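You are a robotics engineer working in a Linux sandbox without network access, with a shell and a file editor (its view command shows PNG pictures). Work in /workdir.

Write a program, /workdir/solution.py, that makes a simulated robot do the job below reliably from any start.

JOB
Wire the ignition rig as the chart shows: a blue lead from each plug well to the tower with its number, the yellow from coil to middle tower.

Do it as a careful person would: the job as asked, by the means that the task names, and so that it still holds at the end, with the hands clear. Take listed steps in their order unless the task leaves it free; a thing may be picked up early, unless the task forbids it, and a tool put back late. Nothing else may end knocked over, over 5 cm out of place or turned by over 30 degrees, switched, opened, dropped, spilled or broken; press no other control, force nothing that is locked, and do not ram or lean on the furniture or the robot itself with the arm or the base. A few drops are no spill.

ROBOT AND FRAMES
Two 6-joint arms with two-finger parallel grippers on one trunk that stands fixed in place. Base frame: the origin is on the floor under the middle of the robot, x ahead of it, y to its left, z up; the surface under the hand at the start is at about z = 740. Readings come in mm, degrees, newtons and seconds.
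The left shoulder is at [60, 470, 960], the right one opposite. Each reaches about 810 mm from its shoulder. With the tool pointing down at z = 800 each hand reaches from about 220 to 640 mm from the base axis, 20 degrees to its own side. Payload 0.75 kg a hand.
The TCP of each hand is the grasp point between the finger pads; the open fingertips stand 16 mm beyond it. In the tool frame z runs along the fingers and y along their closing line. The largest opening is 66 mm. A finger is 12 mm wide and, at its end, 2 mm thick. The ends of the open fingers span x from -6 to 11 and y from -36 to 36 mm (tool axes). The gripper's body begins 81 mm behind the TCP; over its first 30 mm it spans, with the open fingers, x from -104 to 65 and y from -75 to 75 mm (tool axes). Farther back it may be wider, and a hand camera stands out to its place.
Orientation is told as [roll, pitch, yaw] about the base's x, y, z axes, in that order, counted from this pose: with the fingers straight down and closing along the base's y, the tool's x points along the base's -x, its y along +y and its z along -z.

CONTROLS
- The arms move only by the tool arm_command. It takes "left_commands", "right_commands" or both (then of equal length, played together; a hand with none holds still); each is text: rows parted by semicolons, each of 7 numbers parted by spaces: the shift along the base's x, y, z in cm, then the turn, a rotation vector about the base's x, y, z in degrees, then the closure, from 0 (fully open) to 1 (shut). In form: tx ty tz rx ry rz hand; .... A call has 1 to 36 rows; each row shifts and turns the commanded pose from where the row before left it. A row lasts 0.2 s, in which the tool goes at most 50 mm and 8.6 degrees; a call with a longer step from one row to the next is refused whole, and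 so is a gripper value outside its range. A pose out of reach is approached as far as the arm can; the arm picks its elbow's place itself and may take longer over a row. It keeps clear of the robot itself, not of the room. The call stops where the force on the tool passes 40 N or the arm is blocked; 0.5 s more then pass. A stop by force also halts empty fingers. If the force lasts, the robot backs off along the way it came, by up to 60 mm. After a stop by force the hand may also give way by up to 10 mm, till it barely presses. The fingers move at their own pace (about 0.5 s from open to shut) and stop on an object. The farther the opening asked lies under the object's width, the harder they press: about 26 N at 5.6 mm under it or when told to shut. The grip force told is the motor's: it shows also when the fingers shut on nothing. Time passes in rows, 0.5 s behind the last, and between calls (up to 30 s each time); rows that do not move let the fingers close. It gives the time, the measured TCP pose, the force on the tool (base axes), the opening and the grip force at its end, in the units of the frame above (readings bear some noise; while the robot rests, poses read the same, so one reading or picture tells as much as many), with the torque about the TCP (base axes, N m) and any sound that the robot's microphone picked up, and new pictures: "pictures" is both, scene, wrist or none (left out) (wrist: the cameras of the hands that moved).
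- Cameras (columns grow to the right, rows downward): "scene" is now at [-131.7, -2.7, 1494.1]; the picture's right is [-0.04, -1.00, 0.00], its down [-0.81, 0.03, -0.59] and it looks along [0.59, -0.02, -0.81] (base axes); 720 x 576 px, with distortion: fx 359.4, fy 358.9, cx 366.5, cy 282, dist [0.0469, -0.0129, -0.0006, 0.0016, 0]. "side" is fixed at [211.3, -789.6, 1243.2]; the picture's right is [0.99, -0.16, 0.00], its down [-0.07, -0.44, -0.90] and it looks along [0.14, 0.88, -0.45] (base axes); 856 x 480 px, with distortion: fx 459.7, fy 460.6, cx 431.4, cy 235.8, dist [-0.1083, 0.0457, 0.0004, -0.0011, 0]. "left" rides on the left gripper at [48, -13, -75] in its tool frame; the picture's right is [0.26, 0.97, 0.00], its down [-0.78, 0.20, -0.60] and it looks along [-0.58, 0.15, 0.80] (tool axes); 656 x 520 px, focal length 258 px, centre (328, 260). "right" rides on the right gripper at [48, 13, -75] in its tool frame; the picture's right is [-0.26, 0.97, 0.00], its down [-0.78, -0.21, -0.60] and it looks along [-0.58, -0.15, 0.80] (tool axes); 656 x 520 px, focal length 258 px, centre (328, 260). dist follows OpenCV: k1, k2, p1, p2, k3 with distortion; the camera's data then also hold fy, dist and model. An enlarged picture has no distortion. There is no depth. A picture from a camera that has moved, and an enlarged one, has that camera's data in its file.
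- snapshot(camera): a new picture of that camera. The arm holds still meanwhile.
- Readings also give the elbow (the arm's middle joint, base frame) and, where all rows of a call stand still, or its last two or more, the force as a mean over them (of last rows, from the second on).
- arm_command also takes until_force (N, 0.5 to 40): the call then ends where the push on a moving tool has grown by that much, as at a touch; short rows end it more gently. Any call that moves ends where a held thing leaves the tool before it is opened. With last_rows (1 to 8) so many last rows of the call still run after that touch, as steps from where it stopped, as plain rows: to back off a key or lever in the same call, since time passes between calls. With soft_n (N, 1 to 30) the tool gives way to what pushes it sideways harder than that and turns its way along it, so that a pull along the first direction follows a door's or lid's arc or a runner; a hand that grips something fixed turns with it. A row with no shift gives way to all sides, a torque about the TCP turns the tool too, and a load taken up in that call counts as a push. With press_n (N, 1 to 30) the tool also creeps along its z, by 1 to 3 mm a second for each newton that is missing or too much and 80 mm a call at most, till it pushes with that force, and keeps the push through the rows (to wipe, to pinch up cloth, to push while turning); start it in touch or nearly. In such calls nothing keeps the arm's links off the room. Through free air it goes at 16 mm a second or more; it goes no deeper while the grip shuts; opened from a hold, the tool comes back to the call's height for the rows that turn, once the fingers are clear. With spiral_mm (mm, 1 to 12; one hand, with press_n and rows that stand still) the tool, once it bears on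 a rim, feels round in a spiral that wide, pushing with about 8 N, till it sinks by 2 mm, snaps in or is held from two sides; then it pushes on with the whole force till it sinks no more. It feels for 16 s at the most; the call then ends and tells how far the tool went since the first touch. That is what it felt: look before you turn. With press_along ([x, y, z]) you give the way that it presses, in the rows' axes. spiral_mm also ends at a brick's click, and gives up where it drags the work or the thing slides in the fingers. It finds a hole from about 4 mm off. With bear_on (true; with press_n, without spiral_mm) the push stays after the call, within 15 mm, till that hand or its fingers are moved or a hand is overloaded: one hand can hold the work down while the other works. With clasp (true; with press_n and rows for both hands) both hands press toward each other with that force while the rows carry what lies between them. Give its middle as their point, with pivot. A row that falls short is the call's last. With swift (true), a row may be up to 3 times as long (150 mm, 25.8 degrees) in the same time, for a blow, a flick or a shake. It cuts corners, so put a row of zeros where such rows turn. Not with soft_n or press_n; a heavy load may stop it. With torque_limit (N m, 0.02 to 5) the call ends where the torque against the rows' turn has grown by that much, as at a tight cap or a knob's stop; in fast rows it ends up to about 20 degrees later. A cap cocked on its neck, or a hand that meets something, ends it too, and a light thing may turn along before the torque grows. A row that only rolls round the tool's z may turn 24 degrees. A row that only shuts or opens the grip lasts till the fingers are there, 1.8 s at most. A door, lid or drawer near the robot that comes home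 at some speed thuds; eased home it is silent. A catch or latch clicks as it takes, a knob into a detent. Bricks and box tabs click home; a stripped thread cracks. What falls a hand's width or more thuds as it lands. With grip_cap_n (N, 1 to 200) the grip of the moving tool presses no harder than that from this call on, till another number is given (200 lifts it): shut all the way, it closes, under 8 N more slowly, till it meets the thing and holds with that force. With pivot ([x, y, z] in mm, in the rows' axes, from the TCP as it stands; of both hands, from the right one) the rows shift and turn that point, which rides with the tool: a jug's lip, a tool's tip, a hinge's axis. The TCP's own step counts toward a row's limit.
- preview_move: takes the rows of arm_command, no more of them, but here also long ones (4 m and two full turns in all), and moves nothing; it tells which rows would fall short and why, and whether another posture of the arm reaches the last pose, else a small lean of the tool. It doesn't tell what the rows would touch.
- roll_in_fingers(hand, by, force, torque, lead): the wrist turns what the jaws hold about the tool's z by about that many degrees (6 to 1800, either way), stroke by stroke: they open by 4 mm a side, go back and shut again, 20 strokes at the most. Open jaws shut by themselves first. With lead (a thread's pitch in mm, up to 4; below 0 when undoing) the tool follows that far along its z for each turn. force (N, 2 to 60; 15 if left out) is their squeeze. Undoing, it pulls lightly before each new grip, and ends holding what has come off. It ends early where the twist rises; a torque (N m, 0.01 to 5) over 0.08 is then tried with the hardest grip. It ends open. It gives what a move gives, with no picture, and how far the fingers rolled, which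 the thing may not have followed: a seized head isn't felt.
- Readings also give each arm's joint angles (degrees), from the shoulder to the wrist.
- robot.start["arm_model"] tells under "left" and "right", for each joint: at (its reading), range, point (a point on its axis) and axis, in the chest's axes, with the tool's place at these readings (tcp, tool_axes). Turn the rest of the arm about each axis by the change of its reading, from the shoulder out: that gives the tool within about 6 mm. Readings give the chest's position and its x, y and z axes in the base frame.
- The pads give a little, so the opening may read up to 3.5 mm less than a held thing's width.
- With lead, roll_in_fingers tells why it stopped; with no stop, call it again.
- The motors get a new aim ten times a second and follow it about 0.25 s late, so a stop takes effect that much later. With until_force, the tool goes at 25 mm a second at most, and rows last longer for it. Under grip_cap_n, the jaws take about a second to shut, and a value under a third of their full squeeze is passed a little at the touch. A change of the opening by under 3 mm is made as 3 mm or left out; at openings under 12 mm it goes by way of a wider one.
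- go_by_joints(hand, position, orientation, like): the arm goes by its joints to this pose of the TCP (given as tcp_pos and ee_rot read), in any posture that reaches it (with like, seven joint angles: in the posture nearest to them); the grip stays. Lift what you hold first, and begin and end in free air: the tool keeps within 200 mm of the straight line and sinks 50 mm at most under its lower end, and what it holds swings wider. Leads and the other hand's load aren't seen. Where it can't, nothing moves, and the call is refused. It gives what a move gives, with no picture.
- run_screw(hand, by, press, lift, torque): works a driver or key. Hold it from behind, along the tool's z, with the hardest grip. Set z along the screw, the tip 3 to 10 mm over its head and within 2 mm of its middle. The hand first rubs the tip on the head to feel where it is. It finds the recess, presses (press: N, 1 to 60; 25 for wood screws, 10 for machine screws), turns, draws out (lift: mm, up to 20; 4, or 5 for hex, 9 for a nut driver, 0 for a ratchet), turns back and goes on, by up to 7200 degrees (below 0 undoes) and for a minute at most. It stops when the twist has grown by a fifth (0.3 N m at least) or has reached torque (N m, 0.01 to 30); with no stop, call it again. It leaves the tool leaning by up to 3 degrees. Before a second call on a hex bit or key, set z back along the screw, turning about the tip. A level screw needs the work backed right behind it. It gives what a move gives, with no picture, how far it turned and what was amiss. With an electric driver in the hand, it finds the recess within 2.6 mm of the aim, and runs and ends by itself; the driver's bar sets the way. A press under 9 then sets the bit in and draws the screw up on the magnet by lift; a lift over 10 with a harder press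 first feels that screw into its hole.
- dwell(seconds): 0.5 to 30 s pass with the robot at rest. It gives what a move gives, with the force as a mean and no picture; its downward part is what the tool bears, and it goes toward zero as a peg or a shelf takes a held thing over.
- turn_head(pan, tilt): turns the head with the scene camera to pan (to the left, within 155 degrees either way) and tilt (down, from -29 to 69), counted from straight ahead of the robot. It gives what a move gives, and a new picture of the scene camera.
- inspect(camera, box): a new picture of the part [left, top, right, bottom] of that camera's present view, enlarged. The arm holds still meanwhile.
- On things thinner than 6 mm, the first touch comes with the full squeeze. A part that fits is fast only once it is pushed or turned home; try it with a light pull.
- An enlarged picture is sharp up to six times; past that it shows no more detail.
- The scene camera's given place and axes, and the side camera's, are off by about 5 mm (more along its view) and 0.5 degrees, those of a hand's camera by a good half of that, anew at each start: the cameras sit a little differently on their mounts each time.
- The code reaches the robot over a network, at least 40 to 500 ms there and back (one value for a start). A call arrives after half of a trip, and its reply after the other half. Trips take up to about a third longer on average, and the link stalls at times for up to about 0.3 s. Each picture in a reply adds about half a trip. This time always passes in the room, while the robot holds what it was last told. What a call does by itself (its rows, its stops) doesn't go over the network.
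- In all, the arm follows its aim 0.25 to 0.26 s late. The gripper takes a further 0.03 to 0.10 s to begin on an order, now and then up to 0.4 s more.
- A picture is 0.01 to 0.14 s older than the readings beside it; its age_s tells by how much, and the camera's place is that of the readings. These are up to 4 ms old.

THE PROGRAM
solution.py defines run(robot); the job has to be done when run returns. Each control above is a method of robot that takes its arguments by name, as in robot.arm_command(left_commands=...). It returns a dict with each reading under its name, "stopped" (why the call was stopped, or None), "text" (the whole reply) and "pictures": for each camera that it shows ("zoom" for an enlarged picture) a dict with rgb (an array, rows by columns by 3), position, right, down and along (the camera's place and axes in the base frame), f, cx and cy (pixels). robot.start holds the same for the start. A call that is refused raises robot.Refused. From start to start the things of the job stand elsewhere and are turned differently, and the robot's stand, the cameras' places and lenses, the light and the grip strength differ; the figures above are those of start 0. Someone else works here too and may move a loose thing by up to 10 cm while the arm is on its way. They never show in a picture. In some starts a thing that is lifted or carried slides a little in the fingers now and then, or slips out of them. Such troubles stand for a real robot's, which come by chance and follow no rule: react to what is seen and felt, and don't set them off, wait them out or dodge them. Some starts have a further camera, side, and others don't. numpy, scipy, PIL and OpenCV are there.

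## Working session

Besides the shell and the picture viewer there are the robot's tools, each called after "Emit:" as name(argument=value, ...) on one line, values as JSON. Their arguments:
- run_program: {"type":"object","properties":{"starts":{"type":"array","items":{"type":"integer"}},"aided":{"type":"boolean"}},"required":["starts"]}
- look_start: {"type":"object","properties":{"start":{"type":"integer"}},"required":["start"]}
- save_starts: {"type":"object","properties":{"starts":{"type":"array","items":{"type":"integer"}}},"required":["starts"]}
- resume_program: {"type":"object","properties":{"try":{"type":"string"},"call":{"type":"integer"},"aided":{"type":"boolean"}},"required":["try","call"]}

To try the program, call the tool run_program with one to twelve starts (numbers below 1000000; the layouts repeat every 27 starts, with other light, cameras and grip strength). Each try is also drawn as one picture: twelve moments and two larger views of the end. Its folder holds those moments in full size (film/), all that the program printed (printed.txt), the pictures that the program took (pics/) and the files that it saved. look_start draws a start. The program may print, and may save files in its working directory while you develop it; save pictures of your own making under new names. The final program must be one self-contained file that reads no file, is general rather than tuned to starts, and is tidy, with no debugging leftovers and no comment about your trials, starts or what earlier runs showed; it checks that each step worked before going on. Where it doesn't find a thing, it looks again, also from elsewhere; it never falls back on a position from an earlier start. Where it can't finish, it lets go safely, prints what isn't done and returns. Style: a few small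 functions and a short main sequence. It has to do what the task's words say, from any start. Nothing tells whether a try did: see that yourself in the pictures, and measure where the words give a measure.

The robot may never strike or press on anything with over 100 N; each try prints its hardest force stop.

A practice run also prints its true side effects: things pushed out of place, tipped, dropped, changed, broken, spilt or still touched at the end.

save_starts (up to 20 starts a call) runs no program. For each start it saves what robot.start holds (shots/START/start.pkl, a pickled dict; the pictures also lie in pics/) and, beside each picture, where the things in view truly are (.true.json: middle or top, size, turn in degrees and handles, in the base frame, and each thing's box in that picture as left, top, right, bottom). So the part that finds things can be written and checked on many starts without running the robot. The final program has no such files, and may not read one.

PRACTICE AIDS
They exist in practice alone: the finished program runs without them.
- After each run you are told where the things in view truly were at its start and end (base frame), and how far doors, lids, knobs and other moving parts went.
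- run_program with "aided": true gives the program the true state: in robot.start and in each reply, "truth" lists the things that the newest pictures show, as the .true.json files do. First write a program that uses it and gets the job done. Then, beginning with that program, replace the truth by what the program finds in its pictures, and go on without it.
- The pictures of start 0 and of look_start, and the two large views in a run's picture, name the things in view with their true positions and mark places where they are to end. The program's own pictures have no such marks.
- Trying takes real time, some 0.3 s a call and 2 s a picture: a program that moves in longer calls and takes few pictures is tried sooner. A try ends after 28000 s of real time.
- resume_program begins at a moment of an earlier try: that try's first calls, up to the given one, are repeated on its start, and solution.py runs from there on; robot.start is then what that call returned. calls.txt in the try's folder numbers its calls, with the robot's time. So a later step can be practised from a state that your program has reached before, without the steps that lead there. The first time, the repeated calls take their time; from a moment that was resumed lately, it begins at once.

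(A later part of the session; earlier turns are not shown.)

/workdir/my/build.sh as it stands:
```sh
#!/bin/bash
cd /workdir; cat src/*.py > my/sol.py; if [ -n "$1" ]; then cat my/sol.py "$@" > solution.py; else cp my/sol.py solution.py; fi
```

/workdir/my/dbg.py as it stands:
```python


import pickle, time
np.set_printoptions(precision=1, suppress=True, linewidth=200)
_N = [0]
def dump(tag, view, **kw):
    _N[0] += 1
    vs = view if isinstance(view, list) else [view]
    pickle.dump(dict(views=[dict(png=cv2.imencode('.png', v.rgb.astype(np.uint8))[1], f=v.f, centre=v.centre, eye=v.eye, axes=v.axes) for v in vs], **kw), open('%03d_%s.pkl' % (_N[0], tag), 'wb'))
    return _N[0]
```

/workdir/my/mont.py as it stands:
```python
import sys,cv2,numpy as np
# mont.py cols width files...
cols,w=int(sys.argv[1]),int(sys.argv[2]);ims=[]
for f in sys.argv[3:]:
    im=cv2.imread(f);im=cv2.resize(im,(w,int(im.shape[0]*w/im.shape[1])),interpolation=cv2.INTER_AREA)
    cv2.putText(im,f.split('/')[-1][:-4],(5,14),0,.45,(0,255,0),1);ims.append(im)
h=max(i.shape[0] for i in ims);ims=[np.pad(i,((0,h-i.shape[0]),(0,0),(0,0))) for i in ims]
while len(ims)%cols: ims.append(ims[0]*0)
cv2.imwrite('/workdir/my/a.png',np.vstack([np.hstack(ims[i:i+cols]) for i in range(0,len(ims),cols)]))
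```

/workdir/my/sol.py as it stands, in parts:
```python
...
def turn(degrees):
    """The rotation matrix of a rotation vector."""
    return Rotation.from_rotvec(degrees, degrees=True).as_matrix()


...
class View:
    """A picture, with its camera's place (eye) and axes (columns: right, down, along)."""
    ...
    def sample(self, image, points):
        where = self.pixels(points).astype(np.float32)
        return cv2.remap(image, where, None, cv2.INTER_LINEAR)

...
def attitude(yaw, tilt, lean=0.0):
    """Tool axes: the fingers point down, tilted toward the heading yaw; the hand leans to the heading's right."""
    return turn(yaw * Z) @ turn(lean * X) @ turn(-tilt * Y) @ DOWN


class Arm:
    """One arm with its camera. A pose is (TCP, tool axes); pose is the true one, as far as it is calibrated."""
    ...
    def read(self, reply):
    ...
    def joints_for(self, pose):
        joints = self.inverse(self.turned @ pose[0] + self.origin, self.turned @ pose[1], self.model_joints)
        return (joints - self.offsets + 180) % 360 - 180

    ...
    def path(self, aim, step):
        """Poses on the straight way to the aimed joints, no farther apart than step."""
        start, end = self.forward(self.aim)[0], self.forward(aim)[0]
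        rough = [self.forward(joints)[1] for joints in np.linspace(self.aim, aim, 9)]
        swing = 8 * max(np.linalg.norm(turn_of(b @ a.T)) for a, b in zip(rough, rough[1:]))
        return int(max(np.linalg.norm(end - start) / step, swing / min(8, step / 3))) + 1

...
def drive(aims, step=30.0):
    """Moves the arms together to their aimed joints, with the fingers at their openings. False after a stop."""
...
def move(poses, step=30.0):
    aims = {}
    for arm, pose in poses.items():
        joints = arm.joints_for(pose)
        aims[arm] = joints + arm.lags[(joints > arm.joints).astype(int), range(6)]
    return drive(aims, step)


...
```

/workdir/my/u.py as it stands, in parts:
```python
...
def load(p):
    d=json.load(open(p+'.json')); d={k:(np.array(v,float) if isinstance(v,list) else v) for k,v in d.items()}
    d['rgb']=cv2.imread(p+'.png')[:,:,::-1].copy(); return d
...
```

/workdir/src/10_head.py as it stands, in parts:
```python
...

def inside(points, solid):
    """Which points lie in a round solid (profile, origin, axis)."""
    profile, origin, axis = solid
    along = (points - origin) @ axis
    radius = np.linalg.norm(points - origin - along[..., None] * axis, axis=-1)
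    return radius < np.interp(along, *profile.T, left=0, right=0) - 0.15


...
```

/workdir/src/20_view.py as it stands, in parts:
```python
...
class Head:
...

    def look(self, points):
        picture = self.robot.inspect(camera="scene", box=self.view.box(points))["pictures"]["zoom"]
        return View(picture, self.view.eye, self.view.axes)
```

View /workdir/start0/pics/000_scene.png

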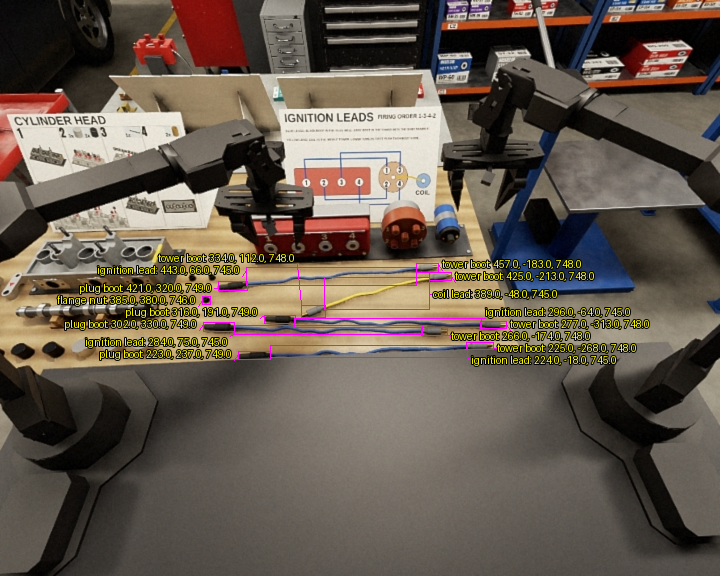

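```bash
cd /workdir && rm -f my/V.pkl my/V2.pkl; ls runs/007_start5; cat runs/007_start5/printed.txt; cat runs/007_start4/printed.txt; head -50 runs/007_start4/calls.txt | cut -c1-200
```

```text
001_survey.pkl
002_cal.pkl
003_cal.pkl
004_cal.pkl
005_cal.pkl
006_cal.pkl
007_hover.pkl
008_hover.pkl
009_hover.pkl
010_cal.pkl
011_cal.pkl
012_cal.pkl
013_cal.pkl
014_cal.pkl
015_hover.pkl
016_hover.pkl
017_hover.pkl
calls.txt
film
film.png
pics
printed.txt
solution.py
head [ 460.5 -255.6  739.7] [ 0.   0.  -7.3] 0.10701512041742571
mount [-0.7  0.8  4.4] 0.3466159655851726
view 0.08 151 [ 0.9  1.9 -4.2] [ 2.6 -1.4  0.9]
offsets [ 0.   0.3  0.1 -2.5  1.4  0.8  0.5  2.3  0.2 -0.   0.  -0.1 -0.   0.   0.   0.1] cost 1.0
view 0.08 156 [ 1.5  4.9 -2.6] [ 0.3  0.3 -1. ]
offsets [-0.2  0.8 -0.3 -1.4  1.3 -0.  -1.9 -0.7 -3.4 -0.   0.   0.  -0.3 -0.1 -0.   0.2 -0.2] cost 5.9
view 0.07 138 [ 3.6 -4.3 -2. ] [-0.4  0.   0.9]
offsets [-0.2  0.7 -2.1 -1.4  3.3 -0.2 -1.  -0.4  6.6  0.   0.  -0.1 -0.3 -0.2 -0.1 -0.  -0.8  0.8] cost 13.9
view 0.06 105 [ 4.2  4.1 -0.8] [-0.4 -0.4 -0.2]
offsets [-1.1  0.9 -2.6 -1.   3.8 -2.2 -0.9  0.6  7.   0.   0.  -1.  -0.2 -0.8 -0.6 -0.3 -0.5  0.5  0.1] cost 36.0
view 0.10 145 [-1.3 -1.5  1.3] [ 0.8 -0.6 -1.5]
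offsets [-1.   1.3 -2.5 -0.6  3.7 -2.1 -2.8  0.6  1.2 -0.1  0.1 -0.8 -0.1 -0.9 -0.6  0.3 -0.1  0.7  0.6 -1.7] cost 60.6
t 32.83968377113342
settle [15.1 11.8 12.1 12.4  9.8] [ 0.7  0.7 -0.3]
settle [2.9 2.7 5.9 5.2 1.7] [0.3 0.2 0.1]
settle [ 3.6  1.1  0.8  1.9 17.2] [ 1.1  1.  -0.5]
settle [13.1  3.   2.7  2.2 15.1] [ 1.3  1.2 -0.1]
settle [3.6 2.5 1.  1.  1. ] [ 0.2 -0.1  0.1]
settle [9.4 1.7 6.9 1.6 1.8] [0.1 0.  0.2]
[[-0.08, -1.19, -3.16, -0.17, 0.15, -0.2], [0.2, 1.76, -0.95, 0.17, 1.99, 0.08]]
mount [-1.4 -2.8  3.7] 0.4262916342179982
view 0.08 214 [-1.3 -3.5  2.6] [ 7.5 -3.6  2.2]
offsets [-0.1 -1.4  0.5  0.7 -7.   0.1  6.  13.3  3.6 -0.   0.  -0.4 -0.   0.1  0.1  0. ] cost 9.6
view 0.07 156 [-7.3 -1.6  8.8] [-2.6 -1.1 -0.7]
offsets [ 1.3 -1.7  0.7  3.4 -3.3  1.6 -8.6  6.4 -4.1  0.   0.1 -1.9 -2.2  1.1  1.  -0.5  0.6] cost 106.9
view 0.05 128 [-1.9  7.6 -0.7] [2.6 1.4 1.2]
offsets [  1.2   2.9   2.   -1.8  -7.6   6.5   2.9   2.6 -23.9  -0.2  -0.2  -1.3  -2.4   2.3   1.9  -0.5   2.3  -1.3] cost 373.4
view 0.06 141 [1.4 2.9 7.3] [-2.6 -2.6 -0.3]
offsets [ -1.8   1.2   4.6  -0.3  -8.4  -0.7   3.4 -10.6 -34.7   0.1  -0.    2.4  -1.5   2.9   2.4  -0.5   1.8  -0.6  -0.8] cost 880.3
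view 0.03 79 [ 5.6 -2.9  6.2] [-1.5 -3.5 -2.1]
offsets [ -3.1   1.9  -2.2   3.1  -1.2  -5.7  27.1   3.3 -15.7   1.   -0.1   3.6  -1.6   6.1   3.3   0.7   1.1  -1.4  -2.4   1.6] cost 1584.1
t 92.67156553268433
settle [11.5  7.   3.   1.6  0.9] [-0.4  0.3  0.3]
settle [2.5 2.8 1.8 1.3 1. ] [-0.4  0.2 -0.5]
settle [4.6 1.9 1.7 0.6 1.8] [ 0.1 -0.3  0. ]
settle [1.2 1.  1.  0.7 1.1] [-0.8  0.4 -0.2]
settle [0.8 0.8 0.8 1.4 0.7] [-0.4 -0.1 -0.1]
settle [0.8 2.1 0.9 0.6 1.6] [-0.3  0.2 -0.2]
[[-0.07, -1.2, -1.24, 0.39, 0.19, -0.49], [0.22, 0.91, -0.26, 0.47, 0.58, -0.09]]
t 124.74334001541138
head [ 492.7 -122.4  741.8] [ 0.  0. -0.] 0.45700726815528137
mount [-1.8  2.7  2.9] 0.4001387116442122
view 0.16 259 [-1.   1.1  0.4] [ 0.5 -0.9 -0.8]
offsets [ 0.1 -0.1  0.  -0.8 -0.  -0.4  1.2 -0.1 -0.2 -0.   0.  -0.  -0.  -0.   0.  -0. ] cost 0.1
view 0.14 212 [-1.4  0.8 -0.1] [-0.3 -0.4 -0.3]
offsets [ 0.2 -0.2  0.2 -1.3 -0.2 -0.   2.2 -0.   0.8  0.  -0.  -0.   0.1  0.  -0.  -0.   0. ] cost 0.7
view 0.16 251 [-0.8 -2.7 -1.7] [0.3 0.2 0.2]
offsets [ 0.4  0.4 -0.6 -2.1  0.3  0.9  5.2 -1.4  1.5  0.  -0.   0.1  0.2 -0.2 -0.1 -0.   0.1 -0. ] cost 7.7
view 0.12 182 [ 0.5  0.1 -0.2] [-0.3 -0.1 -0.2]
offsets [ 0.3  0.1 -0.5 -1.9  0.4  0.5  4.3 -0.6  3.4  0.  -0.   0.1  0.2 -0.2 -0.1  0.   0.2 -0.1 -0.1] cost 8.4
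view 0.11 149 [-0.3 -0.8  0.8] [-0.2  0.2  0.4]
offsets [ 0.3  0.2 -0.4 -1.8  0.3  0.7  3.9 -0.6  1.6 -0.  -0.   0.1  0.3 -0.2 -0.1 -0.   0.1 -0.2 -0.2  0.3] cost 10.0
t 32.932239294052124
settle [14.1 10.  11.8  9.6  7.7] [ 0.5  0.6 -0.2]
settle [4.3 1.4 2.2 1.  1.8] [0.2 0.4 0.2]
settle [2.2 1.3 9.  0.8 9.3] [ 0.6  0.5 -0.4]
settle [7.9 1.3 1.6 1.1 0.8] [-0.1  0.1  0. ]
settle [0.7 1.  1.  5.8 1.5] [ 0.2  0.  -0. ]
settle [4.3 0.1 1.7 1.3 3. ] [-0.   0.1  0.1]
[[-0.08, -0.91, -2.07, -0.27, 0.7, -0.08], [0.38, 1.49, -1.02, 0.01, 1.11, 0.25]]
mount [ 3.1 -2.5  1.8] 0.4564033082146736
view 0.32 518 [-7.1  8.5 -1. ] [ 4.6 -0.5 -5.3]
offsets [ 0.  -0.4  0.1  1.5 -2.   5.   6.2  2.   2.7 -0.   0.   0.2 -0.1 -0.   0.1  0.4] cost 3.9
view 0.26 443 [-0.3  2.4  0.5] [ 0.1 -0.3 -0.8]
offsets [ 0.1 -0.5 -0.   1.2 -1.8  5.4  6.9  1.2  3.9 -0.   0.   0.1 -0.  -0.1  0.1  0.2  0.2] cost 4.9
view 0.18 332 [-2.6 -1.6  1.7] [ 0.1 -0.  -0.3]
offsets [-0.1 -0.6  0.9  1.2 -2.7  5.4  6.4 -0.1 -0.3  0.   0.   0.3  0.  -0.2 -0.   0.1  0.2  0.2] cost 8.1
view 0.20 349 [-0.8 -0.6  0.1] [0.3 0.2 0.1]
offsets [ 0.2 -0.4  0.8  1.  -2.8  6.2  5.6  0.9 -0.8 -0.   0.  -0.  -0.1 -0.2 -0.   0.1  0.1  0.2  0. ] cost 11.8
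view 0.18 305 [1.1 1.6 0.9] [-0.5  0.2 -0.8]
offsets [ 0.2 -0.2  0.3  1.2 -2.3  6.2  6.1  2.2 -0.2  0.1  0.  -0.1  0.1 -0.1 -0.   0.1 -0.   0.1 -0.   0.3] cost 17.0
t 91.87425947189331
settle [11.9  8.1  7.5  7.2  3.8] [-0.2  0.4  0.1]
settle [2.9 1.9 3.5 1.3 1. ] [ 0.1 -0.2  0.2]
settle [2.2 3.9 3.8 1.5 1.1] [-0.3  0.3 -0.1]
settle [1.3 1.6 1.6 0.8 1.6] [0.1 0.1 0.2]
settle [2.4 0.7 0.9 1.9 1. ] [-0.2 -0.   0.2]
settle [1.8 1.7 1.  0.9 0.9] [0.2 0.1 0. ]
[[-0.19, -1.17, -1.69, 0.03, 0.51, -0.26], [0.29, 1.18, -0.89, 0.3, 0.9, 0.12]]
t 123.40728664398193
1 2.2 s arm_command
2 2.3 s snapshot
3 2.5 s inspect
4 3.9 s inspect
5 4.0 s inspect
6 6.1 s arm_command
7 6.2 s inspect
8 7.8 s arm_command
9 7.8 s snapshot
10 10.8 s arm_command
11 10.9 s snapshot
12 14.8 s arm_command
13 14.9 s snapshot
14 17.9 s arm_command
15 18.0 s snapshot
16 21.1 s arm_command
17 21.2 s snapshot
18 23.9 s arm_command
19 24.7 s arm_command
20 25.5 s arm_command
21 26.3 s arm_command
22 27.1 s arm_command
23 28.1 s arm_command
24 28.9 s arm_command
25 29.9 s arm_command
26 30.6 s arm_command
27 31.4 s arm_command
28 32.2 s arm_command
29 33.0 s arm_command
30 34.0 s arm_command
31 34.8 s arm_command
32 35.5 s arm_command
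33 36.5 s arm_command
34 37.3 s arm_command
35 38.1 s arm_command
36 38.9 s arm_command
37 39.7 s arm_command
38 40.5 s arm_command
39 41.3 s arm_command
40 42.1 s arm_command
41 42.9 s arm_command
42 43.6 s arm_command
43 44.5 s arm_command
44 45.3 s arm_command
45 46.1 s arm_command
46 46.9 s arm_command
47 47.7 s arm_command
48 50.5 s arm_command
49 51.6 s arm_command
50 51.7 s inspect
```

```bash
cd /workdir && ls runs/007_start5/pics | head -8; python3 my/mont.py 2 720 runs/007_start5/pics/00[1-4]*.png; python3 -c "
import json,glob
for s in range(14):
    t=json.load(open(glob.glob('shots/%d/**/*scene.true.json'%s,recursive=True)[0]))
    t=t if isinstance(t,list) else t.get('things',t)
    print(s,[(x['name'][:6],[int(v) for v in x.get('centre',x.get('top'))]) for x in t if 'boot' in x['name']])
"
```

```text
000_left.json
000_left.png
000_right.json
000_right.png
000_scene.json
000_scene.png
000_side.json
000_side.png
0 [('plug b', [223, 237, 749]), ('tower ', [225, -268, 748]), ('plug b', [302, 330, 749]), ('tower ', [266, -174, 748]), ('plug b', [316, 191, 749]), ('tower ', [277, -313, 748]), ('plug b', [421, 320, 749]), ('tower ', [457, -183, 748]), ('tower ', [334, 112, 748]), ('tower ', [425, -213, 748])]
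1 [('plug b', [273, 203, 749]), ('tower ', [293, -301, 748]), ('plug b', [369, 317, 749]), ('tower ', [364, -184, 748]), ('plug b', [526, 122, 759]), ('tower ', [372, -345, 748]), ('plug b', [508, 164, 749]), ('tower ', [479, -337, 748]), ('tower ', [466, -3, 749]), ('tower ', [727, -185, 830])]
2 [('plug b', [227, 193, 749]), ('tower ', [239, -311, 748]), ('plug b', [294, 198, 749]), ('tower ', [276, -306, 748]), ('plug b', [340, 201, 749]), ('tower ', [329, -303, 748]), ('plug b', [378, 242, 749]), ('tower ', [368, -262, 748]), ('tower ', [410, 156, 748]), ('tower ', [419, -183, 748])]
3 [('plug b', [232, 239, 749]), ('tower ', [236, -265, 748]), ('plug b', [288, 265, 749]), ('tower ', [291, -239, 748]), ('plug b', [337, 253, 749]), ('tower ', [335, -251, 748]), ('plug b', [387, 224, 749]), ('tower ', [384, -280, 748]), ('tower ', [454, 76, 748]), ('tower ', [466, -263, 748])]
4 [('plug b', [297, 323, 749]), ('tower ', [246, -179, 749]), ('plug b', [279, 208, 756]), ('tower ', [287, -296, 749]), ('plug b', [322, 199, 749]), ('tower ', [324, -306, 748]), ('plug b', [408, 281, 749]), ('tower ', [362, -222, 748]), ('tower ', [438, 190, 748]), ('tower ', [442, -149, 748])]
5 [('plug b', [227, 252, 749]), ('tower ', [227, -253, 748]), ('plug b', [297, 266, 749]), ('tower ', [283, -238, 748]), ('plug b', [336, 235, 749]), ('tower ', [336, -270, 748]), ('plug b', [463, 284, 749]), ('tower ', [351, -202, 748]), ('tower ', [374, 190, 749]), ('tower ', [481, -129, 748])]
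6 [('plug b', [250, 222, 749]), ('tower ', [251, -283, 748]), ('plug b', [297, 261, 749]), ('tower ', [299, -244, 748]), ('plug b', [342, 219, 749]), ('tower ', [343, -285, 748]), ('plug b', [474, 247, 749]), ('tower ', [384, -247, 748]), ('tower ', [363, 232, 748]), ('tower ', [476, -85, 748])]
7 [('plug b', [264, 325, 749]), ('tower ', [243, -179, 748]), ('plug b', [281, 229, 749]), ('tower ', [294, -275, 748]), ('plug b', [329, 230, 749]), ('tower ', [345, -274, 748]), ('plug b', [371, 229, 750]), ('tower ', [446, -269, 749]), ('tower ', [471, 165, 749]), ('tower ', [365, -156, 749])]
8 [('plug b', [252, 236, 749]), ('tower ', [231, -268, 748]), ('plug b', [293, 191, 749]), ('tower ', [301, -314, 748]), ('plug b', [444, 229, 749]), ('tower ', [417, -275, 748]), ('plug b', [394, 254, 749]), ('tower ', [370, -250, 748]), ('tower ', [405, 118, 749]), ('tower ', [452, -216, 748])]
9 [('plug b', [246, 274, 749]), ('tower ', [227, -230, 748]), ('plug b', [293, 266, 749]), ('tower ', [288, -239, 748]), ('plug b', [339, 247, 749]), ('tower ', [325, -257, 748]), ('plug b', [384, 243, 749]), ('tower ', [378, -261, 748]), ('tower ', [439, 64, 748]), ('tower ', [461, -275, 748])]
10 [('plug b', [253, 256, 749]), ('tower ', [255, -249, 748]), ('plug b', [291, 262, 749]), ('tower ', [291, -242, 748]), ('plug b', [326, 259, 749]), ('tower ', [330, -246, 748]), ('plug b', [411, 311, 749]), ('tower ', [366, -192, 748]), ('tower ', [467, 78, 748]), ('tower ', [449, -260, 748])]
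11 [('plug b', [250, 324, 749]), ('tower ', [268, -180, 748]), ('plug b', [296, 221, 749]), ('tower ', [284, -283, 748]), ('plug b', [331, 232, 749]), ('tower ', [331, -273, 748]), ('plug b', [373, 263, 749]), ('tower ', [383, -242, 748]), ('tower ', [440, 236, 748]), ('tower ', [432, -103, 748])]
12 [('plug b', [230, 248, 749]), ('tower ', [227, -256, 748]), ('plug b', [274, 254, 749]), ('tower ', [287, -251, 748]), ('plug b', [314, 211, 749]), ('tower ', [331, -294, 748]), ('plug b', [422, 235, 749]), ('tower ', [426, -270, 748]), ('tower ', [458, 149, 748]), ('tower ', [453, -190, 748])]
13 [('plug b', [222, 335, 749]), ('tower ', [224, -170, 748]), ('plug b', [280, 271, 749]), ('tower ', [284, -233, 748]), ('plug b', [460, 339, 749]), ('tower ', [460, -165, 748]), ('plug b', [371, 252, 749]), ('tower ', [408, -251, 748]), ('tower ', [443, 190, 748]), ('tower ', [419, -148, 748])]
```

View /workdir/my/a.png

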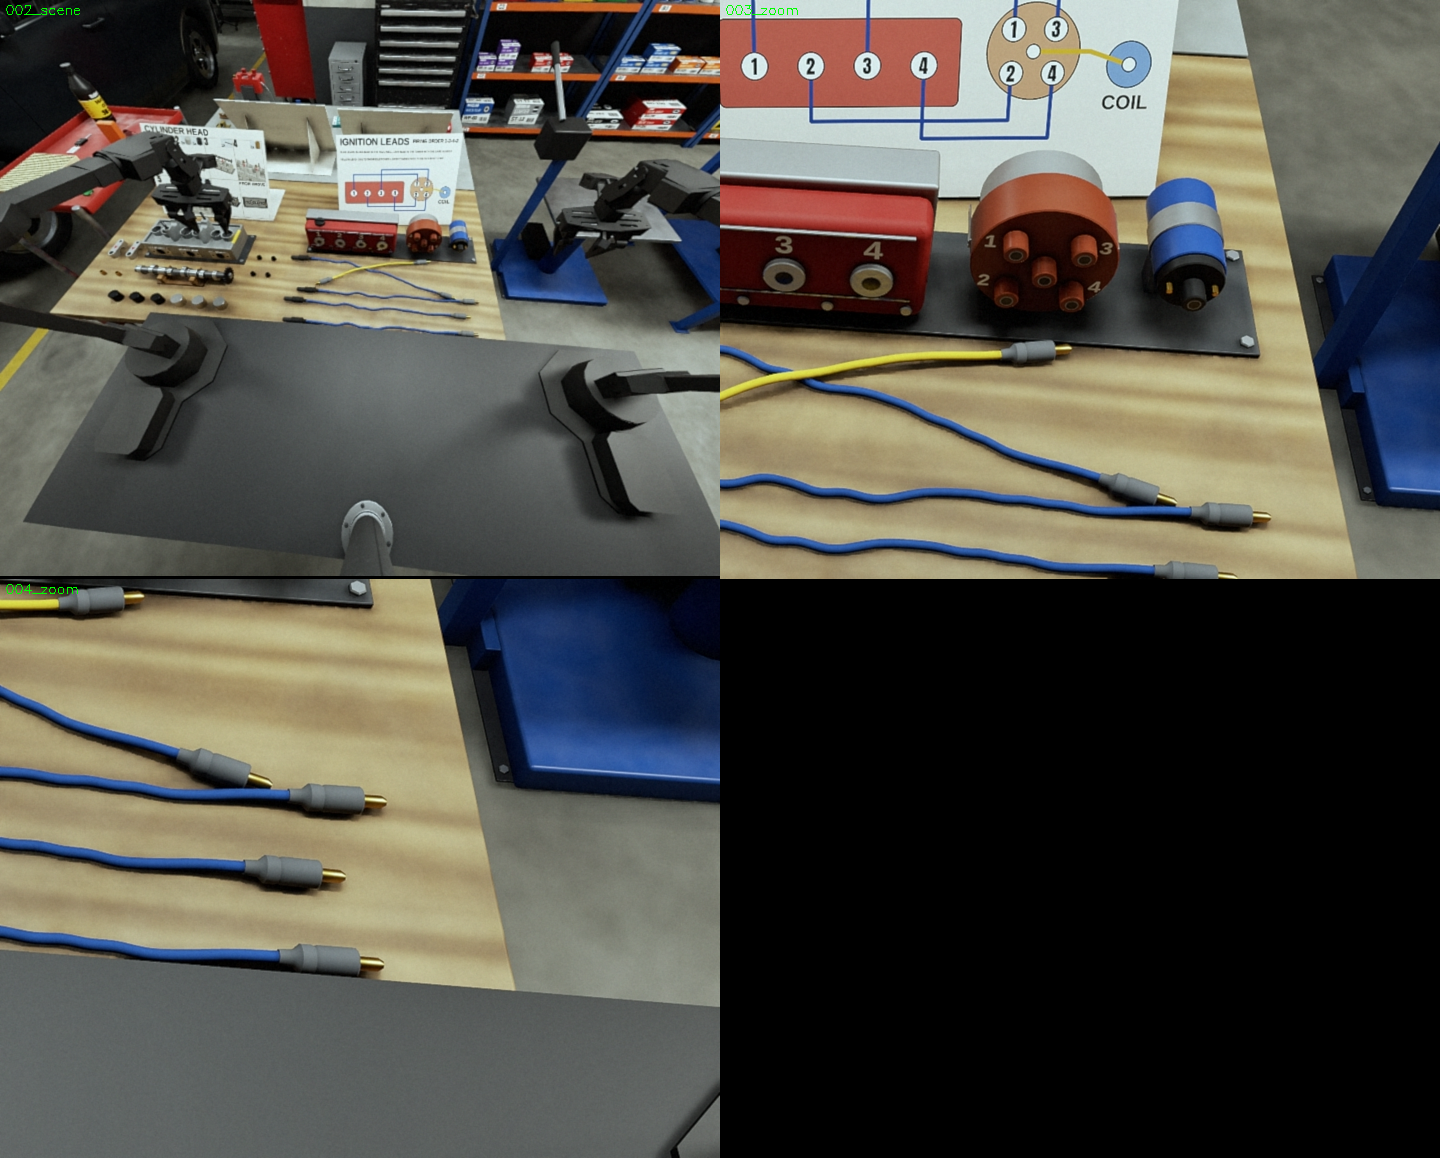

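```bash
cd /workdir && cat > my/t5.py <<'E'
import sys;sys.path.insert(0,'my')
from sol import *
from u import load
from d import *
import glob,time
fs=sorted(glob.glob('runs/007*/pics/002_scene.png'))+['shots/%d/pics/000_scene.png'%i for i in range(14)]
ims=[]
for f in fs:
    try: v=View(load(f[:-4]))
    except Exception as e: print(f,e);continue
    t=time.time()
    r, g, b = cv2.split(v.rgb + 8)
    red, blue = np.float32(r > 1.8 * np.maximum(g, b)), np.float32(b > 1.5 * r)
    reds = [(8, y, z) for y in range(105, 380, 18) for z in (85, 110)] + [(25, y, 120) for y in range(-40, 41, 8)]
    others = [(-25, y, 0) for y in range(-50, 380, 20)] + [(30, y, z) for y in (-75, 76, 405) for z in range(40, 120, 10)]
    others += [(90, y, 125) for y in range(-50, 380, 20)]
    blues = [(x, y, 85) for x in (45, 100) for y in (-130, -120, -110)]
    def score(places, blur):
        def share(mask, points):
            placed = np.array(points) @ turn(-places[:, 3:] * Z) + places[:, None, :3]
            return v.sample(cv2.GaussianBlur(mask, (0, 0), blur), placed).mean(1)
        return share(red, reds) - share(red, others) + 0.5 * share(blue, blues)
    G=np.array(list(itertools.product(range(350,700,8),range(-330,100,8),[740],range(-12,13,4))),float)
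    s=score(G,2);b=G[s.argmax()];far=np.linalg.norm(G[:,:2]-b[:2],axis=1)>40
    print(f[:22],b,'%.2f %.2f'%(s.max(),s[far].max()),G[far][s[far].argmax()],'%.1fs'%(time.time()-t),v.eye)
E
ls shots/0 shots/0/pics; python3 my/t5.py
```

```text
shots/0:
pics
start.pkl

shots/0/pics:
000_left.json
000_left.png
000_left.true.json
000_right.json
000_right.png
000_right.true.json
000_scene.json
000_scene.png
000_scene.true.json
000_side.json
000_side.png
000_side.true.json
runs/007_start1/pics/0 [ 534. -178.  740.    4.] 1.19 0.97 [ 494. -170.  740.   -4.] 0.2s [-139.8    5.2 1485.5]
runs/007_start4/pics/0 [ 494. -122.  740.    0.] 1.22 0.98 [ 454. -258.  740.  -12.] 0.1s [-135.8  -11.  1490.4]
runs/007_start5/pics/0 [ 494. -122.  740.    4.] 1.07 0.92 [ 462. -258.  740.  -12.] 0.1s [-133.3    6.9 1492.6]
runs/007_start8/pics/0 [ 502. -130.  740.    0.] 1.18 0.99 [ 462. -266.  740.  -12.] 0.1s [-129.9  -13.  1497.9]
shots/0/pics/000_scene [ 486. -130.  740.    4.] 1.18 1.03 [ 446. -242.  740.  -12.] 0.1s [-131.7   -2.7 1494.1]
shots/1/pics/000_scene [ 526. -170.  740.    4.] 0.97 0.96 [ 502. -314.  740.  -12.] 0.1s [-139.8    5.2 1485.5]
shots/2/pics/000_scene [ 502. -178.  740.    4.] 1.15 0.97 [ 462. -170.  740.   -4.] 0.1s [-124.4    0.7 1504.4]
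shots/3/pics/000_scene [ 494. -146.  740.    4.] 0.98 0.92 [ 446. -258.  740.  -12.] 0.1s [-135.2   15.1 1491.7]
shots/4/pics/000_scene [ 486. -122.  740.    4.] 1.18 1.04 [ 454. -266.  740.  -12.] 0.1s [-135.8  -11.  1490.4]
shots/5/pics/000_scene [ 494. -122.  740.    4.] 1.03 0.91 [ 462. -290.  740.  -12.] 0.1s [-133.3    6.9 1492.6]
shots/6/pics/000_scene [ 510. -122.  740.    0.] 1.08 0.93 [ 454. -258.  740.  -12.] 0.1s [-138.4   -7.9 1487.1]
shots/7/pics/000_scene [ 486. -122.  740.    4.] 1.09 0.99 [ 454. -274.  740.  -12.] 0.1s [-126.8   16.2 1503.2]
shots/8/pics/000_scene [ 494. -138.  740.    4.] 1.17 0.97 [ 462. -258.  740.  -12.] 0.1s [-129.9  -13.  1497.9]
shots/9/pics/000_scene [ 494. -130.  740.    4.] 1.11 0.95 [ 462. -274.  740.  -12.] 0.1s [-143.5   10.9 1482.7]
shots/10/pics/000_scen [ 502. -130.  740.    0.] 1.02 0.97 [ 454. -266.  740.  -12.] 0.1s [-133.2   -8.  1492.9]
shots/11/pics/000_scen [ 494. -130.  740.    4.] 1.11 0.94 [ 454. -250.  740.   -8.] 0.1s [-123.7   11.9 1507.2]
shots/12/pics/000_scen [ 494. -130.  740.    4.] 1.05 0.95 [ 454. -274.  740.  -12.] 0.1s [-141.8  -12.5 1484.5]
shots/13/pics/000_scen [494. -74. 740.   4.] 1.03 0.95 [ 462. -210.  740.  -12.] 0.1s [-120.8    5.4 1503.1]
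```

```bash
cd /workdir && python3 - <<'E'
s=open('my/t5.py').read()
a=s.index("    reds = ");b=s.index("    G=np")
s=s[:a]+'''    marks = [(red, 1, [(8, y, z) for y in range(105, 380, 18) for z in (85, 110)]),
             (red, 1, [(25, y, 120) for y in range(-40, 41, 8)]),
             (red, -1, [(x, y, z) for x, z in ((-25, 0), (90, 125)) for y in range(-50, 380, 20)]),
             (red, -0.5, [(30, y, z) for y in (-75, 76, 405) for z in range(40, 120, 10)]),
             (blue, 0.5, [(x, y, 85) for x in (45, 100) for y in (-130, -120, -110)])]
    def score(places, blur):
        return sum(weight * v.sample(cv2.GaussianBlur(mask, (0, 0), blur), points @ turn(-places[:, 3:] * Z) + places[:, None, :3]).mean(1) for mask, weight, points in marks)
'''+s[b:]
open('my/t5.py','w').write(s)
E
python3 my/t5.py
```

```text
runs/007_start1/pics/0 [ 534. -178.  740.    4.] 1.99 1.81 [ 494. -162.  740.   -8.] 0.1s [-139.8    5.2 1485.5]
runs/007_start4/pics/0 [ 486. -122.  740.    4.] 2.07 1.78 [ 446. -114.  740.   -4.] 0.1s [-135.8  -11.  1490.4]
runs/007_start5/pics/0 [ 494. -122.  740.    4.] 1.80 1.67 [ 454. -114.  740.   -4.] 0.1s [-133.3    6.9 1492.6]
runs/007_start8/pics/0 [ 494. -130.  740.    4.] 2.02 1.78 [ 454. -122.  740.   -4.] 0.1s [-129.9  -13.  1497.9]
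shots/0/pics/000_scene [ 486. -130.  740.    4.] 2.01 1.82 [ 446. -114.  740.   -4.] 0.1s [-131.7   -2.7 1494.1]
shots/1/pics/000_scene [ 526. -170.  740.    4.] 1.77 1.62 [ 486. -162.  740.   -4.] 0.1s [-139.8    5.2 1485.5]
shots/2/pics/000_scene [ 494. -170.  740.    4.] 1.99 1.75 [ 454. -162.  740.   -4.] 0.1s [-124.4    0.7 1504.4]
shots/3/pics/000_scene [ 454. -130.  740.   -4.] 1.65 1.51 [ 494. -146.  740.    4.] 0.1s [-135.2   15.1 1491.7]
shots/4/pics/000_scene [ 486. -122.  740.    4.] 2.04 1.73 [ 446. -114.  740.   -4.] 0.1s [-135.8  -11.  1490.4]
shots/5/pics/000_scene [ 486. -122.  740.    4.] 1.75 1.58 [ 446. -114.  740.   -4.] 0.1s [-133.3    6.9 1492.6]
shots/6/pics/000_scene [ 502. -130.  740.    4.] 1.72 1.67 [ 462. -114.  740.   -4.] 0.1s [-138.4   -7.9 1487.1]
shots/7/pics/000_scene [ 486. -122.  740.    4.] 1.92 1.71 [ 446. -114.  740.   -4.] 0.1s [-126.8   16.2 1503.2]
shots/8/pics/000_scene [ 494. -130.  740.    4.] 2.01 1.79 [ 454. -122.  740.   -4.] 0.1s [-129.9  -13.  1497.9]
shots/9/pics/000_scene [ 494. -130.  740.    4.] 1.89 1.76 [ 454. -122.  740.   -4.] 0.1s [-143.5   10.9 1482.7]
shots/10/pics/000_scen [ 486. -130.  740.    4.] 1.66 1.62 [ 446. -122.  740.   -4.] 0.1s [-133.2   -8.  1492.9]
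shots/11/pics/000_scen [ 494. -122.  740.    4.] 1.87 1.70 [ 454. -114.  740.   -4.] 0.1s [-123.7   11.9 1507.2]
shots/12/pics/000_scen [ 494. -130.  740.    4.] 1.71 1.65 [ 454. -122.  740.   -4.] 0.1s [-141.8  -12.5 1484.5]
shots/13/pics/000_scen [494. -74. 740.   4.] 1.79 1.60 [454. -66. 740.  -4.] 0.1s [-120.8    5.4 1503.1]
```

```bash
cd /workdir && python3 - <<'E'
s=open('my/t5.py').read()
a=s.index("    marks = ");b=s.index("    def score")
s=s[:a]+'''    head, cap = range(110, 375, 20), range(-30, 31, 10)
    marks = [(red, 1, [(8, y, z) for y in head for z in (25, 85, 115)]),
             (red, 1, [(x, y, z) for y in cap for x, z in ((18, 35), (18, 80), (50, 126))]),
             (red, -1, [(x, y, z) for y in head for x, z in ((-5, 0), (90, 125))]),
             (red, -1, [(x, y, z) for y in cap for x, z in ((-5, 0), (80, 130))]),
             (red, -1, [(30, y, z) for y in (-75, 76, 405) for z in (50, 70, 90)]),
             (blue, 0.5, [(x, -120, 85) for x in (40, 50, 95, 105)])]
'''+s[b:]
s=s.replace("range(-12,13,4)","range(-12,13,3)")
s+="    ims.append(np.dstack([blue,0*red,red])[150:330,200:520].astype(np.uint8)*255)\nmont(ims,4)\n"
open('my/t5.py','w').write(s)
E
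python3 my/t5.py
```

```text
runs/007_start1/pics/0 [ 542. -170.  740.    0.] 1.70 1.39 [ 502. -162.  740.   -9.] 0.2s [-139.8    5.2 1485.5]
runs/007_start4/pics/0 [ 494. -122.  740.    0.] 1.89 1.30 [ 534. -130.  740.    9.] 0.1s [-135.8  -11.  1490.4]
runs/007_start5/pics/0 [ 502. -122.  740.    0.] 1.57 1.22 [ 462. -114.  740.   -6.] 0.1s [-133.3    6.9 1492.6]
runs/007_start8/pics/0 [ 502. -130.  740.    0.] 1.88 1.29 [ 542. -138.  740.    9.] 0.1s [-129.9  -13.  1497.9]
shots/0/pics/000_scene [ 494. -122.  740.    0.] 1.84 1.32 [ 454. -114.  740.   -6.] 0.1s [-131.7   -2.7 1494.1]
shots/1/pics/000_scene [ 542. -178.  740.    0.] 1.49 1.34 [ 502. -170.  740.   -6.] 0.1s [-139.8    5.2 1485.5]
shots/2/pics/000_scene [ 510. -170.  740.    0.] 1.76 1.41 [ 470. -162.  740.   -6.] 0.1s [-124.4    0.7 1504.4]
shots/3/pics/000_scene [ 502. -138.  740.    0.] 1.64 1.15 [ 462. -130.  740.   -6.] 0.1s [-135.2   15.1 1491.7]
shots/4/pics/000_scene [ 494. -122.  740.    0.] 1.78 1.19 [ 534. -130.  740.    9.] 0.1s [-135.8  -11.  1490.4]
shots/5/pics/000_scene [ 502. -114.  740.    0.] 1.48 1.13 [ 542. -130.  740.   12.] 0.1s [-133.3    6.9 1492.6]
shots/6/pics/000_scene [ 510. -122.  740.    0.] 1.77 1.13 [ 470. -114.  740.   -6.] 0.1s [-138.4   -7.9 1487.1]
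shots/7/pics/000_scene [ 494. -122.  740.    0.] 1.71 1.20 [ 534. -130.  740.    9.] 0.1s [-126.8   16.2 1503.2]
shots/8/pics/000_scene [ 502. -130.  740.    0.] 1.86 1.27 [ 542. -138.  740.    9.] 0.1s [-129.9  -13.  1497.9]
shots/9/pics/000_scene [ 502. -130.  740.    0.] 1.73 1.30 [ 462. -122.  740.   -6.] 0.1s [-143.5   10.9 1482.7]
shots/10/pics/000_scen [ 494. -130.  740.    0.] 1.73 1.13 [ 534. -138.  740.    9.] 0.1s [-133.2   -8.  1492.9]
shots/11/pics/000_scen [ 502. -122.  740.    0.] 1.60 1.27 [ 462. -114.  740.   -6.] 0.1s [-123.7   11.9 1507.2]
shots/12/pics/000_scen [ 502. -122.  740.    0.] 1.68 1.18 [ 462. -114.  740.   -6.] 0.1s [-141.8  -12.5 1484.5]
shots/13/pics/000_scen [510. -66. 740.   0.] 1.62 1.12 [470. -58. 740.  -6.] 0.1s [-120.8    5.4 1503.1]
```

View /workdir/my/a.png

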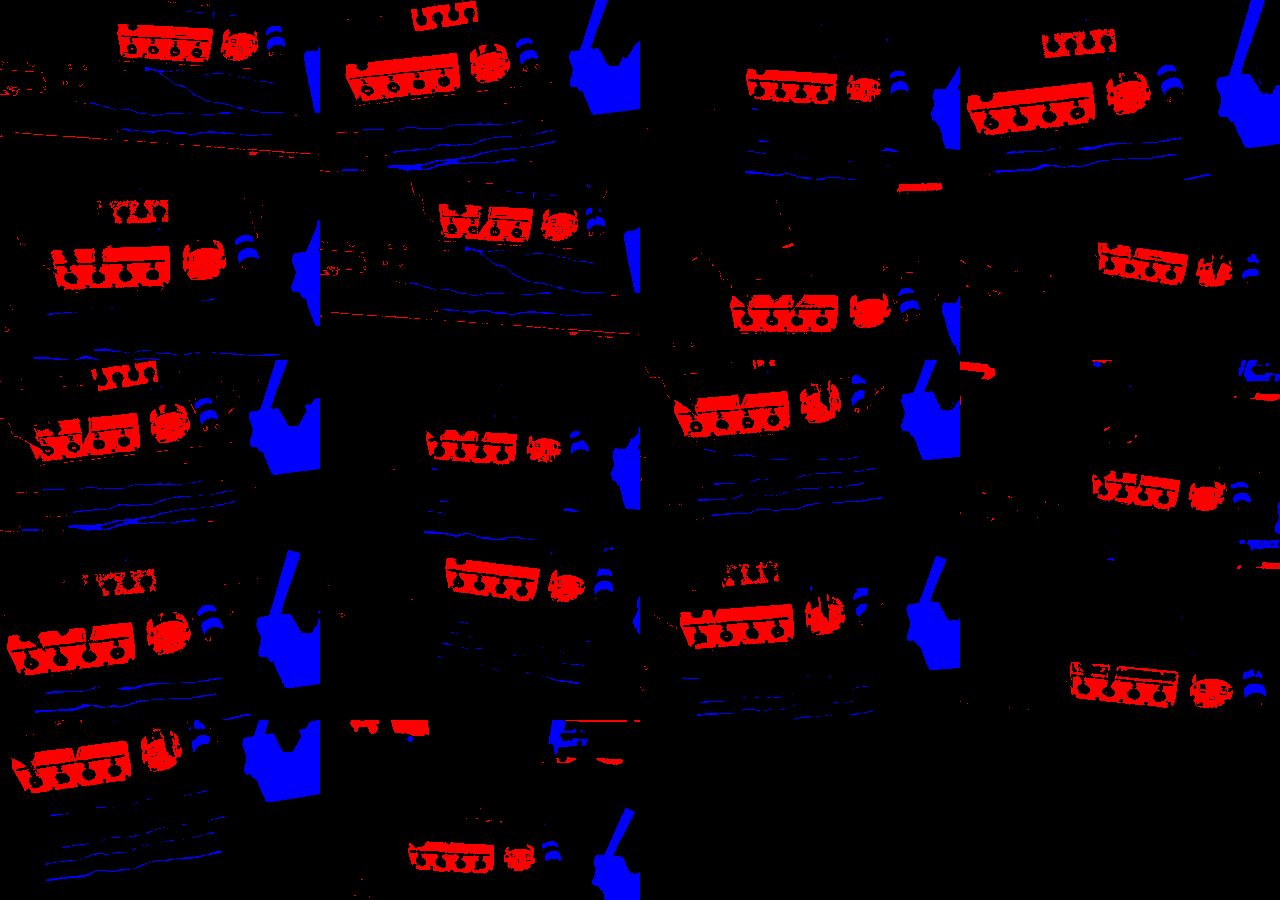

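```bash
cd /workdir && python3 - <<'E'
s=open('src/20_view.py').read()
a=s.index("        reds = [(8");b=s.index("    def look(self, points):")
s=s[:a]+'''        head, cap = range(110, 375, 20), range(-30, 31, 10)
        marks = [(red, 1, [(8, y, z) for y in head for z in (25, 85, 115)]),
                 (red, 1, [(x, y, z) for y in cap for x, z in ((18, 35), (18, 80), (50, 126))]),
                 (red, -1, [(x, y, z) for y in head for x, z in ((-5, 0), (90, 125))]),
                 (red, -1, [(x, y, z) for y in cap for x, z in ((-5, 0), (80, 130))]),
                 (red, -1, [(30, y, z) for y in (-75, 76, 405) for z in (50, 70, 90)]),
                 (blue, 0.5, [(x, -120, 85) for x in (40, 50, 95, 105)])]
        places = grid(range(350, 700, 8), range(-330, 100, 8), [740], range(-12, 13, 3))
        turns = turn(-places[:, 3:] * Z)
        place = places[np.argmax(sum(
            weight * self.view.sample(cv2.GaussianBlur(mask, (0, 0), 2), points @ turns + places[:, None, :3]).mean(1)
            for mask, weight, points in marks))]
        return place[:3], turn(place[3] * Z)

'''+s[b:]
open('src/20_view.py','w').write(s)
s=open('src/10_head.py').read()
s=s.replace('''def inside(''','''def grid(*ranges):
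    return np.array(list(itertools.product(*ranges)), float)


def inside(''')
open('src/10_head.py','w').write(s)
E
cat > my/e2.py <<'E'
def run(robot):
    L,R=Arm(robot,'left'),Arm(robot,'right')
    log=[]
    def rec(tag): log.append((tag,L.aim.copy(),L.joints.copy(),R.aim.copy(),R.joints.copy(),L.force,R.force))
    rec('start')
    drive({L:L.aim,R:R.aim});rec('zero')
    for A in (L,R): A.origin=np.array([494,-125,740.])
    for name,PL,PR in [('plug',((-50,270,60),attitude(0,25)),((-40,0,76),attitude(0,25))),('pick',((-180,360,50),attitude(90,20)),((-180,-120,50),attitude(-90,20)))]:
        move({L:(np.array(PL[0])+80*Z,PL[1]),R:(np.array(PR[0])+80*Z,PR[1])});rec('big')
        move({L:(np.array(PL[0]),PL[1]),R:(np.array(PR[0]),PR[1])});rec('big')
        a0={A:A.joints_for((np.array(P[0]),P[1])) for A,P in ((L,PL),(R,PR))}
        amp=np.array([.9,2.4,1.5,1.5,1.5,1.5])
        ph=np.r_[np.arange(0,1,.1),np.arange(1,-1,-.1),np.arange(-1,1,.2),np.arange(1,-1,-.4),np.arange(-1,1.01,.4)]
        for k in ph:
            drive({A:a0[A]+k*amp-[0,.6,0,0,0,0] for A in (L,R)});rec(name)
    pickle.dump(log,open('log.pkl','wb'))
E
my/build.sh my/dbg.py my/e2.py
```

```text
(no output)
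```

Emit:
run_program(starts=[5,4])

```text
start 5: the program ran to its end; ended at 93 s after 107 calls; force stops 0; side effects: none; picture: runs/008_start5/film.png
truly, at the start (base frame, mm): ignition lead middle [227.0, -3.0, 745.0]; plug boot middle [227.0, 252.0, 749.0], turned -176.0 degrees; tower boot middle [227.0, -253.0, 748.0], turned -1.0 degrees; ignition lead middle [290.0, 11.0, 745.0]; plug boot middle [297.0, 266.0, 749.0], turned -178.0 degrees; tower boot middle [283.0, -238.0, 748.0], turned -2.0 degrees; ignition lead middle [336.0, -20.0, 745.0]; plug boot middle [336.0, 235.0, 749.0], turned -175.0 degrees; tower boot middle [336.0, -270.0, 748.0], turned 178.0 degrees; ignition lead middle [427.0, 35.0, 745.0]; plug boot middle [463.0, 284.0, 749.0], turned -178.0 degrees; tower boot middle [351.0, -202.0, 748.0], turned -18.0 degrees; coil lead middle [440.0, 35.0, 751.0]; tower boot middle [374.0, 190.0, 749.0], turned 26.0 degrees; tower boot middle [481.0, -129.0, 748.0], turned -168.0 degrees; flange nut middle [385.0, 380.0, 746.0], turned -90.0 degrees
truly, at the end (base frame, mm): ignition lead middle [227.0, -3.0, 745.0]; plug boot middle [227.0, 252.0, 749.0], turned -176.0 degrees; tower boot middle [227.0, -253.0, 748.0], turned -1.0 degrees; ignition lead middle [290.0, 11.0, 745.0]; plug boot middle [297.0, 266.0, 749.0], turned -178.0 degrees; tower boot middle [283.0, -238.0, 748.0], turned -2.0 degrees; ignition lead middle [336.0, -20.0, 745.0]; plug boot middle [336.0, 235.0, 749.0], turned -175.0 degrees; tower boot middle [336.0, -270.0, 748.0], turned 178.0 degrees; ignition lead middle [427.0, 35.0, 745.0]; plug boot middle [463.0, 284.0, 749.0], turned -178.0 degrees; tower boot middle [351.0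, -202.0, 748.0], turned -18.0 degrees; coil lead middle [440.0, 35.0, 751.0]; tower boot middle [374.0, 190.0, 749.0], turned 26.0 degrees; tower boot middle [481.0, -129.0, 748.0], turned -168.0 degrees; flange nut middle [385.0, 380.0, 746.0], turned -90.0 degrees

start 4: the program ran to its end; ended at 91 s after 107 calls; force stops 0; side effects: none; picture: runs/008_start4/film.png
truly, at the start (base frame, mm): ignition lead middle [267.0, 70.0, 745.0]; plug boot middle [297.0, 323.0, 749.0], turned -12.0 degrees; tower boot middle [246.0, -179.0, 749.0], turned 175.0 degrees; ignition lead middle [281.0, -47.0, 747.0]; plug boot middle [279.0, 208.0, 756.0], turned 175.0 degrees; tower boot middle [287.0, -296.0, 749.0], turned 0.0 degrees; ignition lead middle [323.0, -56.0, 745.0]; plug boot middle [322.0, 199.0, 749.0], turned -176.0 degrees; tower boot middle [324.0, -306.0, 748.0], turned 0.0 degrees; ignition lead middle [385.0, 27.0, 745.0]; plug boot middle [408.0, 281.0, 749.0], turned 179.0 degrees; tower boot middle [362.0, -222.0, 748.0], turned -6.0 degrees; coil lead middle [440.0, 20.0, 745.0]; tower boot middle [438.0, 190.0, 748.0], turned 1.0 degrees; tower boot middle [442.0, -149.0, 748.0], turned -179.0 degrees; flange nut middle [385.0, 380.0, 746.0], turned -90.0 degrees
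truly, at the end (base frame, mm): ignition lead middle [267.0, 70.0, 745.0]; plug boot middle [297.0, 323.0, 749.0], turned -12.0 degrees; tower boot middle [246.0, -179.0, 749.0], turned 175.0 degrees; ignition lead middle [281.0, -47.0, 747.0]; plug boot middle [279.0, 208.0, 756.0], turned 175.0 degrees; tower boot middle [287.0, -296.0, 749.0], turned 0.0 degrees; ignition lead middle [323.0, -56.0, 745.0]; plug boot middle [322.0, 199.0, 749.0], turned -176.0 degrees; tower boot middle [324.0, -306.0, 748.0], turned 0.0 degrees; ignition lead middle [385.0, 27.0, 745.0]; plug boot middle [408.0, 281.0, 749.0], turned 179.0 degrees; tower boot middle [362.0, -222.0, 748.0], turned -6.0 degrees; coil lead middle [440.0, 20.0, 745.0]; tower boot middle [438.0, 190.0, 748.0], turned 1.0 degrees; tower boot middle [442.0, -149.0, 748.0], turned -179.0 degrees; flange nut middle [385.0, 380.0, 746.0], turned -90.0 degrees
```

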